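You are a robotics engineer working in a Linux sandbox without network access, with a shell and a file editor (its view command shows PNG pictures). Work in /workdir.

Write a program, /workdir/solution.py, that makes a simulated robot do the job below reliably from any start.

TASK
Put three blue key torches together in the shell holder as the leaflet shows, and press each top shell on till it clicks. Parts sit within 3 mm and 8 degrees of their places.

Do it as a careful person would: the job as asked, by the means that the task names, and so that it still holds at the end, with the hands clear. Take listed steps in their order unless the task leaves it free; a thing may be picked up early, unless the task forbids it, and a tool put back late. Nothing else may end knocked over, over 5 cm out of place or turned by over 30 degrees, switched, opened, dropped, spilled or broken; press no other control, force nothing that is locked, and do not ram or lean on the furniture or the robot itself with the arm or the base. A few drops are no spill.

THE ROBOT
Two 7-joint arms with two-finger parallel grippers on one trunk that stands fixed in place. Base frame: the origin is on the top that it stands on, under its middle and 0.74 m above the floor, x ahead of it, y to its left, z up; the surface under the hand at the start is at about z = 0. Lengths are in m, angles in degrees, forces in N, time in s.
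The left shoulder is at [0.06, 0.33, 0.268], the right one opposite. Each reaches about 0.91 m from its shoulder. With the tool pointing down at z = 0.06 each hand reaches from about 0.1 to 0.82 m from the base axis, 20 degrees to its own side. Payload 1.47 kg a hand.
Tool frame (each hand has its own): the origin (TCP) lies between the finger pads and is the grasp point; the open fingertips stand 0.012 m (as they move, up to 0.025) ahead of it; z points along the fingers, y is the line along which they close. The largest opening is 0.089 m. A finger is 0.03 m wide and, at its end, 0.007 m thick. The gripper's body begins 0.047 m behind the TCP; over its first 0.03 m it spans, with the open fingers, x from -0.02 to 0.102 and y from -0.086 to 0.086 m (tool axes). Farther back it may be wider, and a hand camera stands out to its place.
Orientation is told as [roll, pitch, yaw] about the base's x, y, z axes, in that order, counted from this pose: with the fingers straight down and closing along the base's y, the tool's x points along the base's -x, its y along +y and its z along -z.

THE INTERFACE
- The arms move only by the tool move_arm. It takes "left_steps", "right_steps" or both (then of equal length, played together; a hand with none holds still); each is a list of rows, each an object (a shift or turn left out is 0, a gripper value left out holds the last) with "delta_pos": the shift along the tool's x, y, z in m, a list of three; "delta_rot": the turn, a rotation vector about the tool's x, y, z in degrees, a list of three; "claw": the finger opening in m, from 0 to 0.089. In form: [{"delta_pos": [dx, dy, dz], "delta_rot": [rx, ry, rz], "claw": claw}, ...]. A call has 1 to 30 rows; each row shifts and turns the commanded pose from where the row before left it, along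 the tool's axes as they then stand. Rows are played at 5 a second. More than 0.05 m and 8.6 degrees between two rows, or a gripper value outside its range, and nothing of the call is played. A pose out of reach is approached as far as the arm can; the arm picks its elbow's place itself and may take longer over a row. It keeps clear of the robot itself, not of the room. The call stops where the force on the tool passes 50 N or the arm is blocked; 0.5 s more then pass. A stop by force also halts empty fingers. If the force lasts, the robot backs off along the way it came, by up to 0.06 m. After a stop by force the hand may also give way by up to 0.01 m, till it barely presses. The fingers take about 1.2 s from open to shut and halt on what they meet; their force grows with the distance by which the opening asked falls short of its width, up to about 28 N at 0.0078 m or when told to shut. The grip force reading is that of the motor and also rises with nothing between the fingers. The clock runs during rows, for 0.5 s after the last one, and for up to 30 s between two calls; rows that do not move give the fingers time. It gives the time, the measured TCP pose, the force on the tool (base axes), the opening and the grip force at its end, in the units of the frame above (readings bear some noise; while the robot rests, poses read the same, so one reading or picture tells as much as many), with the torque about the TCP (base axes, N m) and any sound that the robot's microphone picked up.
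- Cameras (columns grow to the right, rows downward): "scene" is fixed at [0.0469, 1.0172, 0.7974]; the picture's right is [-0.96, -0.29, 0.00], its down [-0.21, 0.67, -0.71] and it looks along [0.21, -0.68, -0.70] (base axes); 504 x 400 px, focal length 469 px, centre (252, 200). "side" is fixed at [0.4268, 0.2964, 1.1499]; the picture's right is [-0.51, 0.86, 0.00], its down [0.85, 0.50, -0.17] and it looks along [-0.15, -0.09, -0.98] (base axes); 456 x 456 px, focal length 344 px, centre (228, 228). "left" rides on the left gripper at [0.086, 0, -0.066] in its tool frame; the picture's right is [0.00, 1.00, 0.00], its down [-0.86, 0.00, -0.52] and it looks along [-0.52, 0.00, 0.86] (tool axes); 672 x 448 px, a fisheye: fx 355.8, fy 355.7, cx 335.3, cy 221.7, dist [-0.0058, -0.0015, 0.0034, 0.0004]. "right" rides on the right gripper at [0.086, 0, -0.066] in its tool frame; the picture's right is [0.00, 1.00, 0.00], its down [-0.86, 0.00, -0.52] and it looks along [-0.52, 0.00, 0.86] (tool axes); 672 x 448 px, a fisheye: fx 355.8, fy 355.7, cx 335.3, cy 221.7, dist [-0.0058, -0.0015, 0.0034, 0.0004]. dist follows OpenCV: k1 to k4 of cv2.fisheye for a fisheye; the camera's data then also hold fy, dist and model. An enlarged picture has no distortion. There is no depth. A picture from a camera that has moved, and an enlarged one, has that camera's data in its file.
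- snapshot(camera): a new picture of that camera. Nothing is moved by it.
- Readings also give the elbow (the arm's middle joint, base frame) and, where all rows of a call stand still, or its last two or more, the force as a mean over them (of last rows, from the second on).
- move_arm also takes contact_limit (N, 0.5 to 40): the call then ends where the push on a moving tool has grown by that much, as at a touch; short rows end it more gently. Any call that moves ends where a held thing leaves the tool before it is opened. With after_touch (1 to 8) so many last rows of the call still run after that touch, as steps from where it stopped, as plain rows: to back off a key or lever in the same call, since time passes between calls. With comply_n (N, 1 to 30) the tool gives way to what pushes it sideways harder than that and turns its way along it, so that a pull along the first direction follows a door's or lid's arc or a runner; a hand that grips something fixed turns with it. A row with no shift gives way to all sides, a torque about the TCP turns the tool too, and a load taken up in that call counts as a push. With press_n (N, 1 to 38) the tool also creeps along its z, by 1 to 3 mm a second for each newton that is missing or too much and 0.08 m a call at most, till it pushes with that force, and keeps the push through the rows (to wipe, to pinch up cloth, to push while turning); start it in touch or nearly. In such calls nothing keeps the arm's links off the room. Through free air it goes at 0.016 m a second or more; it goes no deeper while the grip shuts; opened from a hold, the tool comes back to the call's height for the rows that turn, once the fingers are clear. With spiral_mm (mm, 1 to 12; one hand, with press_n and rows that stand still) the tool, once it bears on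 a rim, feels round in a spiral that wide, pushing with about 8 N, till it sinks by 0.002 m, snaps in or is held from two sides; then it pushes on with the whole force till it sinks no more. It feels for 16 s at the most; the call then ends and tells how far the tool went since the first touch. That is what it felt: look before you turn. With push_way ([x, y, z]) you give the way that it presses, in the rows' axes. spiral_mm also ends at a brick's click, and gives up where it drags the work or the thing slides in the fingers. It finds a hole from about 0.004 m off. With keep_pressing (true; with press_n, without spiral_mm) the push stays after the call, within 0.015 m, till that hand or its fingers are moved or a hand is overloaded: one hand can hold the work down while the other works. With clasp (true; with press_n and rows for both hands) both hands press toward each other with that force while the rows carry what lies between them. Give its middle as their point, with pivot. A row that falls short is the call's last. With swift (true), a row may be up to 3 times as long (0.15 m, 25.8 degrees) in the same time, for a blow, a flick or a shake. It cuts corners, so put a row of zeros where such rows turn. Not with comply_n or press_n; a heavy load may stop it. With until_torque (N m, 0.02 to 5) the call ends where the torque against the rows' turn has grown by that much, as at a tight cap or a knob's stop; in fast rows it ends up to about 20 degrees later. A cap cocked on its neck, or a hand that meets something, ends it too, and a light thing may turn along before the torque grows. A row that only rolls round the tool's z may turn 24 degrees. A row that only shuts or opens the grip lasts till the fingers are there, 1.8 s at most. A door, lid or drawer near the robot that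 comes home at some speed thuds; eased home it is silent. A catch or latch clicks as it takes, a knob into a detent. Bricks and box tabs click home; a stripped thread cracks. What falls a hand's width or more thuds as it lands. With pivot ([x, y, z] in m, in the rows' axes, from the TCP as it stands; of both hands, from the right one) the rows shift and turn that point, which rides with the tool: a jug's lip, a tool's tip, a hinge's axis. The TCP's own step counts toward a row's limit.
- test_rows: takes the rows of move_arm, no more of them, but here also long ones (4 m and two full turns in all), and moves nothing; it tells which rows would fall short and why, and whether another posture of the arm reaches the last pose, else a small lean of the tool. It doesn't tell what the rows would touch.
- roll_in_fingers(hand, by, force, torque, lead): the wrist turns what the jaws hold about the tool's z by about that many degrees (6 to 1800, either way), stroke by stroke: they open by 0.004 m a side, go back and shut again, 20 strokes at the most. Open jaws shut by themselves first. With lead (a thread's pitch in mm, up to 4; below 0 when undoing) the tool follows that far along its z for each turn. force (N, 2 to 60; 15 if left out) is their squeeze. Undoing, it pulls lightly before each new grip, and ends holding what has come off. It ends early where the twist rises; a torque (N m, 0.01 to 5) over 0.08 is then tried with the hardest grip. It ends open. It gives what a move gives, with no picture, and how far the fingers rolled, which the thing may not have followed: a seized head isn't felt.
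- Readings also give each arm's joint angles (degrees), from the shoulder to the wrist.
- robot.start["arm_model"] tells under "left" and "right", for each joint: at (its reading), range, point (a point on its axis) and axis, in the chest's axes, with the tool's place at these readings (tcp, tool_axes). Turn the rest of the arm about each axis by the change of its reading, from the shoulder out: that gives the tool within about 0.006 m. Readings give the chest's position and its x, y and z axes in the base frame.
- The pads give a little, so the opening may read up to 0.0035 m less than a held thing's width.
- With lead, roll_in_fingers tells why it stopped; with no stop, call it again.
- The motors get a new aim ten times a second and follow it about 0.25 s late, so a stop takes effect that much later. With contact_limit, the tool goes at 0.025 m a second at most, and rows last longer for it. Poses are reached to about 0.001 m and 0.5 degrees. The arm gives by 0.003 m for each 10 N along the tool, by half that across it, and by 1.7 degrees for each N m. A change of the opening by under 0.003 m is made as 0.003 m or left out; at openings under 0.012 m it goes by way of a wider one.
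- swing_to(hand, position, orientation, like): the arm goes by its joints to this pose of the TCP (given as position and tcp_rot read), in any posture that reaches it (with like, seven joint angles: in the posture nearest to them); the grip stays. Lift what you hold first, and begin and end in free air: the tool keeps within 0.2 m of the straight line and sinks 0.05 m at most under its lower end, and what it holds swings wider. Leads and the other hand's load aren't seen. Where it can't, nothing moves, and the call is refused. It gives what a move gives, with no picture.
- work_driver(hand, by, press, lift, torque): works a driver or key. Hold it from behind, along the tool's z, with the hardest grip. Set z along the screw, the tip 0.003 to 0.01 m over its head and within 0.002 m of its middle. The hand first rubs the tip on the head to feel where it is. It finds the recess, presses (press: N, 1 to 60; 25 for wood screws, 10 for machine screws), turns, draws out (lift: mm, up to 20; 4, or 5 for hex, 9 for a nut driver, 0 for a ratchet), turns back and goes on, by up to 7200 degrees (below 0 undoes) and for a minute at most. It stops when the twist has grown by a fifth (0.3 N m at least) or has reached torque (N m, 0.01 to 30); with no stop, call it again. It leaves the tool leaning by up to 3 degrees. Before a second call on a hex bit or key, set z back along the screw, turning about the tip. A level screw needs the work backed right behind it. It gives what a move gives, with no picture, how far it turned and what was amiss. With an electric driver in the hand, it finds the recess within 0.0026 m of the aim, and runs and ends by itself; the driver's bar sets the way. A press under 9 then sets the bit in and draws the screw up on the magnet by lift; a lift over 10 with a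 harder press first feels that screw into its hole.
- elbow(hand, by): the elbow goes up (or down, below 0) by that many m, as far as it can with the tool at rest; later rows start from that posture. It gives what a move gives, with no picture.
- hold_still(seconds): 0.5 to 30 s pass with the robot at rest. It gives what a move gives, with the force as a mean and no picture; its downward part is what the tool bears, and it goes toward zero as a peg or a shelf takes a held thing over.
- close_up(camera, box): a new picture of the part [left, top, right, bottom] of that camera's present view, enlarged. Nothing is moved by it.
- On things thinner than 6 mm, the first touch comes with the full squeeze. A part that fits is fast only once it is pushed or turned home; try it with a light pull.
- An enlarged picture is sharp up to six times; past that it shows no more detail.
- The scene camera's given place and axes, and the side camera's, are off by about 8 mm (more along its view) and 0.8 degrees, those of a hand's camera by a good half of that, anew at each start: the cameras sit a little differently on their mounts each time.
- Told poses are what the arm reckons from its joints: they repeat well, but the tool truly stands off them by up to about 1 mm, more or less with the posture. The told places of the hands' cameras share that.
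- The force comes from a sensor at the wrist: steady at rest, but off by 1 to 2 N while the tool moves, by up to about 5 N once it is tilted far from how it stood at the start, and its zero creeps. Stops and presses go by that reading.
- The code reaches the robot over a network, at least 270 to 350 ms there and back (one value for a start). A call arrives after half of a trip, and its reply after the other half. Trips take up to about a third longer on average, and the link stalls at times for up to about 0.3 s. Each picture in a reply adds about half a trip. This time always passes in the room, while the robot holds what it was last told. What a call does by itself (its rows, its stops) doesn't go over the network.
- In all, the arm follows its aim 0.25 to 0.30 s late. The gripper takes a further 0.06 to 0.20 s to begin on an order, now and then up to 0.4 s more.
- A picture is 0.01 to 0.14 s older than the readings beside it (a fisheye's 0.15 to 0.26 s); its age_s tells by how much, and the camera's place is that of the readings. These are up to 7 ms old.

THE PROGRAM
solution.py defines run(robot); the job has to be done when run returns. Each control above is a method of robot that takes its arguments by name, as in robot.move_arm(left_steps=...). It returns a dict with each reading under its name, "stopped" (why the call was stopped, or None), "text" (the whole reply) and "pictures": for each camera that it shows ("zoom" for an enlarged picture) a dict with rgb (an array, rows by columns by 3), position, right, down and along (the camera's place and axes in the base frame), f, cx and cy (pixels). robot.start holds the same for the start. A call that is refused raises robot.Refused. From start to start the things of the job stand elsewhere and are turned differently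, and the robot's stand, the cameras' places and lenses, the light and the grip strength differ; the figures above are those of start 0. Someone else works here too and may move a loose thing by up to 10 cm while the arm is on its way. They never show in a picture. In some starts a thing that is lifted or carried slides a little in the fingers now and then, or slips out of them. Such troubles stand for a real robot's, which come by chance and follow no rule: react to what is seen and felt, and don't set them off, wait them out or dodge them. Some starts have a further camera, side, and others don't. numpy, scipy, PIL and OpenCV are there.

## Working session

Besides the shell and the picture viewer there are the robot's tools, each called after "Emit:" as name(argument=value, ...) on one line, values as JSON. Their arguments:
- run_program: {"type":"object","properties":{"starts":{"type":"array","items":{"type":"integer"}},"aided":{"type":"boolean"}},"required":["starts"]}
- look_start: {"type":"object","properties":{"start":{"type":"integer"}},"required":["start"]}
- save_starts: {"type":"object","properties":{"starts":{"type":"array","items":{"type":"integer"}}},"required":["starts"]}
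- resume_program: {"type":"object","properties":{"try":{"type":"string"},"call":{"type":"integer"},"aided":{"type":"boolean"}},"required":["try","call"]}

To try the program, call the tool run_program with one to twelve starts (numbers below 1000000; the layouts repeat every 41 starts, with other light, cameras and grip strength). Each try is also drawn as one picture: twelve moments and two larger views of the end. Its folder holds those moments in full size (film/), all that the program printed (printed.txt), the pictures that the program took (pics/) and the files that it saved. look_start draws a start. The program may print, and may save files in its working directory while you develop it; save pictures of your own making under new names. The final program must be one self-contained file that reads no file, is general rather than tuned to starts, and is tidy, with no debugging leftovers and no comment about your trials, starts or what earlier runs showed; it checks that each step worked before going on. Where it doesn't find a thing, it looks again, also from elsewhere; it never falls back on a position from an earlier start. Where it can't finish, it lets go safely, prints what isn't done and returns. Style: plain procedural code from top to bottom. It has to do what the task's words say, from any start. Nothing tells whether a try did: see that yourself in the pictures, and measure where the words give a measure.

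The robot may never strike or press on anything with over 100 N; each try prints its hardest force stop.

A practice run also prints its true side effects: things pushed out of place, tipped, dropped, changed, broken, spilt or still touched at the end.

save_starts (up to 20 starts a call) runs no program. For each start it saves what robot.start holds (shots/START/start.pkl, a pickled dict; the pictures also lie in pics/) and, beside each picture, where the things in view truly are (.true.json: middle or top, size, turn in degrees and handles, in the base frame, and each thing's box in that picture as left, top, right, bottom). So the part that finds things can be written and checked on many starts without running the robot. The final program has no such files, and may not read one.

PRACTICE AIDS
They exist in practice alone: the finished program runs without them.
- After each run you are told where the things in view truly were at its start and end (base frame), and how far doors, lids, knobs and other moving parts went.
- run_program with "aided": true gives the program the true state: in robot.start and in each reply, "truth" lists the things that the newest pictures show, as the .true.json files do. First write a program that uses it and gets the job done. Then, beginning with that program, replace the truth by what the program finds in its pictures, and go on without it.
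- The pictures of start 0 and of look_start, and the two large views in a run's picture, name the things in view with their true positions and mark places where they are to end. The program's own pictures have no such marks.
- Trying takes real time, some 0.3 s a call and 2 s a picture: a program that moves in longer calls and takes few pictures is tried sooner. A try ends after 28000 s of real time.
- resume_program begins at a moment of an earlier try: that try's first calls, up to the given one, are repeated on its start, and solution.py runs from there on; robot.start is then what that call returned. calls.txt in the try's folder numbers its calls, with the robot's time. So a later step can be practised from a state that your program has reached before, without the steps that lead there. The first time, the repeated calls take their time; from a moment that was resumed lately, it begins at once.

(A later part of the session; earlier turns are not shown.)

```bash
cd /workdir; cat src/70_handle.py src/80_main.py
```

```text
# ------------------------------------------------------------------ taking a part


def lower(arm, goal, heights, step=1.5):
    """Go down to the goal by way of these heights over it, till something is met. Returns the height left.

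    The force reading wavers as the tool moves, so a touch where none is due counts only the second time.
    """
    for height in heights:
        if all(arm['pose'][2, 3] > goal[2, 3] + height and move(arm, [drawn_back(goal, height)], step, contact_limit=3)
               for _ in range(1 + (height >= 0))):
            break
    trace('    lower', heights[-1], arm['pose'][:3, 3] - goal[:3, 3], six_of(inverse(goal) @ arm['pose'])[3:], arm['force'], arm['gap'])
    return arm['pose'][2, 3] - goal[2, 3]


def rise(arm):
    move(arm, [drawn_back(arm['aim'], 5), drawn_back(arm['aim'], 14), clear_above(arm, arm['aim'], arm['gap'])], 12)


def holds(way):
    return way['width'] - 4.5 < way['arm']['gap'] < way['span'] + 2.5


def let_go(way, slack=5):
    arm = way['arm']
    set_fingers(arm, max(way['span'], arm['gap']) + slack)
    trace('  opened', arm['gap'], arm['force'])
    arm['load'] = arm['load'][:0]
    rise(arm)


def look_again(world, arm, thing):
    """Measure a loose part from close by. Returns how far it lies from where it was thought to be, or None."""
    model, leeway = KINDS[thing['kind']]['model'], PERCHED if thing.get('perched') else ON_MAT
    view = close_view(arm, points_of(thing), 12)
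    clear = [screened(view, neighbours(world, thing))]
    results = [best_fit(model, clear, [thing['pose']], leeway)]
    results += [refine(model, clear, pose, leeway, (0.4, 0.2)) for reach, swing, count in ((4, 5, 1), (12, 180, 2))
                for pose, _ in locate(model, view, thing['pose'], reach, swing, leeway, count)]
    pose, found = max(results, key=lambda result: result[1] + 0.05 * (max(gap_between(thing['pose'], result[0])) < 6))
    trace('  look', thing['kind'], arm['hand'], six_of(pose), 'moved', six_of(inverse(thing['pose']) @ pose), [round(float(f), 2) for p, f in results])
    if found < 0.42:
        return None
    off = max(gap_between(thing['pose'], pose))
    thing['pose'] = pose
    return off


def take(world, thing, way):
    """Look at the part again, grip it and lift it. Returns whether the hand holds it."""
    arm, tool = way['arm'], thing['pose'] @ way['pose']
    if not travel(world, arm, clear_above(arm, tool, way['gap']), min(way['gap'] + 20, WIDEST)):
        arm['failed'] += [tool, tool]
        return False
    off = look_again(world, arm, thing)
    if off is None:
        arm['failed'].append(tool)
        find_again(world, arm, thing)
    if off is None or off > 5:
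        return False
    tool = thing['pose'] @ way['pose']
    move(arm, [drawn_back(tool, 30)], claw=way['gap'])
    left = lower(arm, tool, (14, 5), 4)
    floor, underside = floor_under(world, points_of(thing).mean(0)), points_of(thing)[:, 2].min()
    if lowest(tool, way['width']) < floor + 3.5 and underside < floor + 2.5 and left < 6.5:
        # So near to what the part lies on, the height is felt.
        left = lower(arm, tool, (-9,), 2)
        left = left + lowest(tool, arm['gap']) - underside if left > -8 else 0
        move(arm, [raised(tool, left)])
    elif left < 6.5:
        left = lower(arm, tool, (0,), 2.5)
    arrived = left < 3.5 and norm((arm['pose'] - tool)[:2, 3]) < 2.5
    if arrived:
        set_fingers(arm, max(way['width'] - 8, 0))
    trace('  gripped', left, arm['gap'], arm['force'], arm['pose'][:3, 3] - tool[:3, 3])
    if not (arrived and holds(way)):
        trace('  GRIP FAILED')
        arm['failed'].append(tool)
        let_go(way, way['gap'] - max(way['span'], arm['gap']))
        return False
    way.update(taken=arm['pose'], held=inverse(arm['pose']) @ thing['pose'])
    arm['load'] = apply(way['held'], KINDS[thing['kind']]['model']['points'])
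    thing['perched'] = False
    rise(arm)
    return still_held(world, thing, way)


def still_held(world, thing, way):
    """Whether the part is still between the fingers; if it isn't, it is looked for."""
    arm = way['arm']
    thing['pose'] = arm['pose'] @ way['held']
    if holds(way):
        return True
    trace('  LOST', thing['kind'], six_of(thing['pose']), arm['gap'], arm['text'][:200].split('\n')[0], arm['text'][-60:].split('\n')[-1])
    let_go(way)
    find_again(world, arm, thing)
    return False


def measure_held(thing, way):
    """See how the part lies in the fingers now. Returns whether it was seen.

    Along the line of sight, a small part's place is hardly told by the picture.
    """
    arm, model = way['arm'], KINDS[thing['kind']]['model']
    thing['pose'] = arm['pose'] @ way['held']
    views = [close_view(arm, points_of(thing), 8)]
    tips = shift(apply(way['held'], middle_of(model))[0], 0, tip_ahead(way['width']) - 4)
    x, _, z = (tips - arm['eye'])[:3, 3]
    axes = arm['pose'] @ tips @ turn(y=np.degrees(np.arctan2(x, z)))
    for slides, tilts in (((0, 2, -2, 4, -4), (0,)), ((0, 2.5, -2.5, 5, -5, 8, -8), (0, 12, -12, 24, -24))):
        guesses = [axes @ shift(x) @ turn(y=tilt) @ inverse(axes) @ thing['pose'] for x in slides for tilt in tilts]
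        pose, found = best_fit(model, views, guesses, (3, 1, size_of(model) ** 2 / 500, 2, 8, 2), axes)
        trace('  held', six_of(inverse(thing['pose']) @ pose), found, 'gap', arm['gap'])
        if found > 0.56:
            break
    if found > 0.4:
        thing['pose'], way['held'] = pose, inverse(arm['pose']) @ pose
    return found > 0.4


def lay_down(world, thing, way, seat):
    """Put the held part on a free place of the table, or else back where it was taken."""
    arm = way['arm']
    for seats in ([seat], [seat], [], [], None):
        stop = None if seats is None else stop_for(world, thing, way, seats)
        if stop is None and seats is not None:
            continue
        tool = way['taken'] if stop is None else stop @ way['release']
        if travel(world, arm, clear_above(arm, tool, arm['gap']), step=25):
            if not move(arm, [drawn_back(tool, 30)], 12) and lower(arm, tool, (12, 5), 4) < 7:
                lower(arm, tool, (-6,), 2)
        if not still_held(world, thing, way):
            return
        if stop is None or gap_between(arm['pose'], tool)[0] < 22:
            trace('  laid', thing['kind'], six_of(thing['pose']))
            if stop is not None:
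                thing['pose'] = stop @ way['rest']
            let_go(way)
            return
        trace('  STOP FAILED')
        arm['failed'] += [tool, tool]
        rise(arm)


# ------------------------------------------------------------------ putting a part in

IN_NEST = (2, 2, 1.5, 0.4, 0.4, 1.5)
# For each kind of part: how far over its seat it meets the first thing that could stop it, how low in
# the torch the fingertips can go, how far it may drop into its seat, and how far it may sit off the pads' place.
SEATING = {
    'bottom shell': (9, 1, 3, 6), 'cell module': (6, RIM, 3, 4), 'reflector': (8, RIM, 4.5, 5),
    'button': (4, RIM, 3.3, 1.5), 'swivel ring': (4, 2, 0, 6), 'top shell': (4, RIM - 3, 0, 6)}
# Where to aim beside the seat, along and across the part, in one try after another.
NUDGES = [(0, 0), (0, 0.5), (0, -0.5), (0, 0), (-0.7, 0), (0.7, 0)]


def vantage(world, thing, way, seat, points):
    """A pose near the seat, with the tool turned as for it, from which the camera sees these points."""
    arm = way['arm']
    above = clear_above(arm, seat @ way['pose'], arm['gap'])
    choices = []
    for x in (0, -20, -40, -60):
        for y in (0, 35, -35, 70, -70):
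            tool = above @ shift(x, y)
            if in_reach(arm, tool, 3) and room_left(world, apply(tool, np.vstack([hand_points(60), arm['load']]))) > 6:
                view = screened(dict(outlook(arm, tool), **arm['lens']), [dict(thing, pose=tool @ way['held'])])
                choices.append((share_in_sight(view, points) - np.hypot(x, y) / 400, tool))
    return max(choices, key=lambda choice: choice[0], default=(0, above))[1]


def measure_nest(world, view, nest):
    """The pose of the torch in this nest: that of its bottom shell, or of the outline printed for it; or None."""
    parts = parts_in(world, nest)
    shell = parts.pop('bottom shell', None)
    model, pose = (KINDS['bottom shell']['model'], shell['pose']) if shell else (NEST, nest_pose(world, nest))
    guesses = [pose @ shift(x, y) for x, y in ((0, 0), (2, 0), (-2, 0), (0, 1.6), (0, -1.6))]
    seen, found = best_fit(model, [screened(view, parts.values())], guesses, IN_NEST)
    trace('  nest', nest, six_of(inverse(nest_pose(world, nest)) @ seen), found)
    if found < 0.4:
        return None
    if shell:
        shell['pose'] = seen
    return seen


def unrolled(kind, pose):
    """A pose in a part's frame, less its roll about the torch's axis if the part may turn freely about that."""
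    return turn(x=-np.degrees(np.arctan(pose[2, 1] / pose[1, 1])) * (kind in ('reflector', 'swivel ring'))) @ pose


def height_to_spare(thing, way):
    """How far over its seat the part will be when the fingertips meet the torch; None if the grip has gone astray."""
    kind, grip = thing['kind'], unrolled(thing['kind'], inverse(way['held']))
    _, floor, drop, leeway = SEATING[kind]
    askew = kind == 'swivel ring' and abs(way['held'][1, 2]) > 0.09
    spare = max(floor - apply(KINDS[kind]['seat'] @ grip, hand_points(way['width']))[:, 2].min(), 0)
    slide = (apply(grip, [0, 0, 25]) - apply(way['pose'], [0, 0, 25]))[0]
    trace('  grip off', spare, slide, gap_between(grip, way['pose'])[1])
    return None if askew or spare > drop or not -6 < slide < leeway or gap_between(grip, way['pose'])[1] > 16 else spare


def put_in(world, thing, way, nest):
    """Lower the held part into its seat and let go. If it won't go in, it is laid on the table."""
    arm, kind = way['arm'], thing['kind']
    torch = nest_pose(world, nest)
    outline = apply(torch, NEST['points'])
    for nudge in NUDGES:
        arrived = travel(world, arm, vantage(world, thing, way, torch @ KINDS[kind]['seat'], outline), step=25)
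        if not still_held(world, thing, way):
            return
        if not arrived:
            arm['failed'].append(torch @ KINDS[kind]['seat'] @ way['pose'])
            break
        spare = height_to_spare(thing, way) if measure_held(thing, way) else None
        seen = measure_nest(world, screened(close_view(arm, outline, 8), [thing]), nest)
        if spare is None or seen is None:
            break
        seat = seen @ KINDS[kind]['seat']
        tool, entry = seat @ shift(*nudge) @ unrolled(kind, inverse(way['held'])), SEATING[kind][0]
        move(arm, [at_height(tool, arm['pose'][2, 3]), raised(tool, entry + 14)], 15)
        if not still_held(world, thing, way):
            return
        left = lower(arm, tool, (entry + 8, entry + 4.5, entry + 1.5), 3)
        if left < entry + 3:
            left = lower(arm, tool, (-3,))
        trace('  left', kind, left, 'spare', spare, 'nudge', nudge)
        if kind == 'cell module' and spare + 1.6 < left < entry + 3:
            play(arm, [{}] * 5, press_n=6, spiral_mm=3)
            arm['aim'] = arm['pose']
            left = arm['pose'][2, 3] - tool[2, 3]
            trace('  SPIRAL', arm['pose'][:3, 3] - tool[:3, 3], arm['force'], [l for l in arm['text'].split('\n') if ':' not in l[:28]])
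        if left < spare + (2.9 if kind == 'top shell' else 1.6) or not holds(way):
            if kind == 'top shell' and holds(way):
                thing['clicked'] = push(arm, 12)
            thing.update(pose=seat, nest=nest)
            let_go(way, 2.4 if kind == 'button' else 5)
            return
        trace('  STUCK')
        rise(arm)
    trace('  GIVING UP THIS GRIP')
    way.update(release_for(kind, inverse(way['held']), way['width']))
    lay_down(world, thing, way, torch @ KINDS[kind]['seat'])
    if parts_in(world, nest):
        inspect(world, arm, nest)


def push(arm, force):
    """Press down from where the tool touches, up to this force. Returns whether that clicked.

    The arm yields by turning at its shoulder. It is aimed along that turn, or the fingers would drag the work.
    """
    x, y, z = arm['pose'][:3, 3] - arm['shoulder']
    start = arm['pose']
    along = np.array([x * z, y * z, -x * x - y * y]) / (x * x + y * y)
    move(arm, [shift(*force * along) @ arm['pose']], 1.6, contact_limit=force)
    heard = ' '.join(line for line in arm['text'].splitlines() if line.startswith('heard'))
    trace('  pressed', force, six_of(inverse(start) @ arm['pose']), arm['force'], heard, arm['text'].split('\n')[0], [l for l in arm['text'].split('\n') if 'stopped' in l])
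    return 'snap' in heard or 'click' in heard


def press_shut(world, arm, nest):
    """Press the top shell on with the shut fingertips. One that won't click is taken off again."""
    top = parts_in(world, nest)['top shell']
    yaw = 180 * round((yaw_of(arm['pose'] @ DOWN) - yaw_of(top['pose'])) / 180)
    for x, force in ((-6, 32), (-6, 38), (-24, 38), (24, 38)):
        tool = top['pose'] @ hand_pose(x, 1.65, 2 * RIM + tip_ahead(0), yaw)
        travel(world, arm, clear_above(arm, raised(tool, 8), 0), 0)
        move(arm, [raised(tool, 9)])
        lower(arm, tool, (-4,))
        top['clicked'] = push(arm, force) or top.get('clicked')
        rise(arm)
        if top['clicked']:
            return
    trace('  NO CLICK')
    seat = top['pose']
    top.update(pose=raised(seat, 3), perched=True)
    del top['nest']
    for way in ways_to_take(world, top, other_grips('top shell', top['pose']))[:1]:
        if take(world, top, way):
            lay_down(world, top, way, seat)


def seat_of(world, thing):
    """Where a part of a torch should be."""
    shell = parts_in(world, thing['nest'])['bottom shell']
    return nest_pose(world, thing['nest']) if thing is shell else shell['pose'] @ KINDS[thing['kind']]['seat']


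def square_up(world, thing):
    """Bring a part of a torch back in line by shutting the fingers where it should be."""
    kind = thing['kind']
    trace('  SQUARE UP', kind)
    thing['pose'] = seat_of(world, thing)
    for way in ways_to_take(world, thing, seat_grips(kind))[:1]:
        arm, tool = way['arm'], thing['pose'] @ way['pose']
        gap = way['width'] + 16 if kind in ('bottom shell', 'swivel ring') else way['gap']
        if travel(world, arm, clear_above(arm, tool, gap), gap):
            if lower(arm, tool, (14, 0), 4) < 3:
                set_fingers(arm, way['width'] - (kind != 'swivel ring'))
            let_go(way, min(gap - way['width'], 10))


def true_up(world, nest):
    """Return whether the ring of this closed torch is in line; if it has swung aside, the fingers bring it back."""
    shell, top, ring = (parts_in(world, nest)[kind] for kind in ('bottom shell', 'top shell', 'swivel ring'))
    arm = min(world['arms'], key=lambda arm: norm(arm['shoulder'] - top['pose'][:3, 3]) + 200 * arm['parked'])
    for again, (twist, pitch) in enumerate(((180, 31), (240, 20), (120, 20), (180, 10))):
        if again:
            square_up(world, ring)
        travel(world, arm, lookout(world, arm, apply(top['pose'], [-30, 0, RIM]), 150, twist, pitch), WIDEST)
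        view = close_view(arm, np.vstack([points_of(top), points_of(ring)]), 6)
        guesses = [top['pose'] @ shift(0, y) for y in (0, 1.6, -1.6)]
        pose, found = best_fit(KINDS['top shell']['model'], [view], guesses, IN_NEST)
        if found > 0.42:
            top['pose'] = shell['pose'] = pose
        seat = seat_of(world, ring)
        guesses = [seat @ shift(17) @ turn(z=yaw) @ shift(-17) for yaw in (0, 4, -4, 8, -8)]
        trace('  top', six_of(inverse(nest_pose(world, nest)) @ pose), found)
        pose, found = best_fit(KINDS['swivel ring']['model'], [screened(view, [top])], guesses, (2, 2, 1, 4, 4, 6))
        trace('  ring', six_of(inverse(seat) @ pose), found)
        if found > 0.42 and abs(apply(inverse(seat) @ pose, [-8.2, 0, 0])[1]) < 1.9:
            return True
        trace('  RING ASKEW')
    return False


def sits(world, thing, view):
    """Measure a part of a torch, and return whether it is in its place."""
    part, outer = KINDS[thing['kind']], thing['kind'] == 'bottom shell'
    seat = seat_of(world, thing)
    guesses = [thing['pose']] + [raised(seat, z) for z in (3, 6)]
    pose, found = best_fit(part['model'], [screened(view, neighbours(world, thing))], guesses, (2, 2, 2, 4, 4, 4))
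    distance, angle = gap_between(shift(), unrolled(thing['kind'], inverse(seat) @ pose))
    good = found > 0.42 and (distance < 6 and angle < 3.5 if outer else distance < 2.6 and angle < 6)
    trace('  check', thing['kind'], six_of(inverse(seat) @ pose), found, '' if good else 'BAD')
    if found > 0.42 and not (good and outer):
        thing['pose'] = pose
    return good


def inspect(world, arm, nest):
    """Return whether the parts of this open torch sit in their places; those that don't count as loose again."""
    parts = parts_in(world, nest)
    shell, doubted = parts['bottom shell'], list(parts.values())
    twist = polar(arm, arm['pose'])[3]
    for again in (0, 1, 2):
        target = np.mean([points_of(thing).mean(0) for thing in doubted], 0)
        travel(world, arm, lookout(world, arm, target, 165, twist + again * (60 if twist < 180 else -60), 10 * again), WIDEST)
        view = close_view(arm, np.vstack([points_of(thing) for thing in parts.values()]), 6)
        measure_nest(world, view, nest)
        if all(thing is not shell for thing in doubted) or sits(world, shell, view):
            doubted = [thing for thing in doubted if thing is not shell
                       and not sits(world, thing, close_view(arm, points_of(thing), 10) if again else view)]
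            for thing in doubted * (again == 1):
                square_up(world, thing)
        elif again < 2:
            square_up(world, shell)
        if not doubted:
            return True
    for thing in doubted:
        trace('  MISPLACED', thing['kind'])
        thing['perched'] = True
        del thing['nest']
    return False


# ------------------------------------------------------------------ the job


def loose_parts(world, kind):
    return [thing for thing in world['things'] if thing['kind'] == kind and 'nest' not in thing]


def next_move(world, loose, nests):
    """The one of these parts that is easiest to bring to one of these nests, the way and the nest; or None.

    Where no grip serves at both ends, the way has a stop on the table.
    """
    kind = loose[0]['kind']
    seats = {nest: nest_pose(world, nest) @ KINDS[kind]['seat'] for nest in nests}
    moves = []
    for thing in loose:
        ways = [(direct_way(world, thing, seat), nest) for nest, seat in seats.items()]
        ways = [(way, nest) for way, nest in ways if way]
        for way, nest in ways:
            # The farthest nest comes first, so that nothing is carried over finished work.
            farther = norm((seats[nest] - thing['pose'])[:2, 3]) - norm((world['holder'] - thing['pose'])[:2, 3])
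            moves.append((way['price'] + len(ways) + 3 * thing.get('tries', 0) - farther / 80, thing, way, nest))
    for _, thing, way, nest in sorted(moves, key=lambda move: move[0]):
        if allowed(world, thing, way):
            return thing, way, nest
    relays = [(thing, way) for thing in loose
              for way in ways_to_take(world, thing, other_grips(kind, thing['pose'], True))[:60]]
    relays.sort(key=lambda relay: relay[1]['price'] + 3 * relay[0].get('tries', 0))
    for thing, way in islice((relay for relay in relays if allowed(world, *relay)), 16):
        for nest in nests:
            if stop_for(world, thing, way, [seats[nest]]) is not None:
                return thing, way, nest
    return None


def nests_lacking(world, kind):
    """The nests that hold all the parts before this kind, and not this one."""
    before = list(KINDS)[:list(KINDS).index(kind)]
    held = [parts_in(world, nest) for nest in range(3)]
    return [nest for nest in range(3) if kind not in held[nest] and all(other in held[nest] for other in before)]


def advance(world, kind):
    """Bring one part of this kind nearer to its seat. Returns whether there was anything to try."""
    if not loose_parts(world, kind):
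        seek(world, world['arms'][0], kind, world['holder'][:3, 3], np.inf)
    loose = loose_parts(world, kind)
    on_holder = [thing for thing in loose
                 if floor_under(world, points_of(thing).mean(0)) == PLATE and thing.get('tries', 0) < 4]
    choices = (next_move(world, group, nests_lacking(world, kind)) for group in (on_holder, loose) if group)
    choice = next(filter(None, choices), None)
    if choice is None:
        trace('NO WAY', kind)
        return False
    thing, way, nest = choice
    trace(kind, 'to', nest, way['arm']['hand'], 'price', way['price'], 'relay' * ('release' in way))
    if kind == 'top shell' and 'release' not in way and not inspect(world, way['arm'], nest):
        return True
    thing['tries'] = thing.get('tries', 0) + 1
    if take(world, thing, way):
        if 'release' in way:
            lay_down(world, thing, way, nest_pose(world, nest) @ KINDS[kind]['seat'])
            thing['tries'] -= 1
        else:
            put_in(world, thing, way, nest)
    if 'nest' in thing and kind == 'top shell':
        press_shut(world, way['arm'], nest)
    elif 'nest' in thing:
        inspect(world, way['arm'], nest)
    save_world(world)
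    return True


def forget(world, kind):
    """Forget the loose parts of this kind and the grips that failed, so that they are seen and tried afresh."""
    world['things'] = [thing for thing in world['things'] if thing['kind'] != kind or 'nest' in thing]
    for arm in world['arms']:
        arm['failed'] = []


def assemble(world):
    """Put in the parts, kind after kind, going back to any that has left its seat."""
    moves_left = dict.fromkeys(KINDS, 36)
    while True:
        kind = next((kind for kind in KINDS if moves_left[kind] > 0 and nests_lacking(world, kind)), None)
        if kind is None:
            return
        moves_left[kind] -= 1
        if not advance(world, kind):
            moves_left[kind] -= 8
            forget(world, kind)
            survey(world, True)


def finish(world):
    """Put down what a hand still holds, check the torches, tell what isn't done, and take the hands clear."""
    for arm in world['arms']:
        if len(arm['load']):
            lower(arm, at_height(arm['pose'], 0), (-1,), 3)
            let_go(dict(arm=arm, span=0))
    for nest in range(3):
        lacking = [kind for kind in KINDS if kind not in parts_in(world, nest)]
        if lacking:
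            print('Not done: torch %d lacks its %s.' % (nest + 1, ', '.join(lacking)))
        elif not true_up(world, nest):
            print('Not done: the ring of torch %d is out of line.' % (nest + 1))
    for arm in world['arms']:
        park(world, arm)


def run(robot):
    world = dict(arms=[new_arm(robot, hand) for hand in ('left', 'right')], things=[], trays=[],
                 holder=None, leaflet=None, wall=None)
    try:
        if take_stock(world):
            assemble(world)
        else:
            print('Not done: the holder was not found.')
    except robot.Refused as refusal:
        print('Stopped, as the robot refused a call:', refusal)
    finish(world)
```

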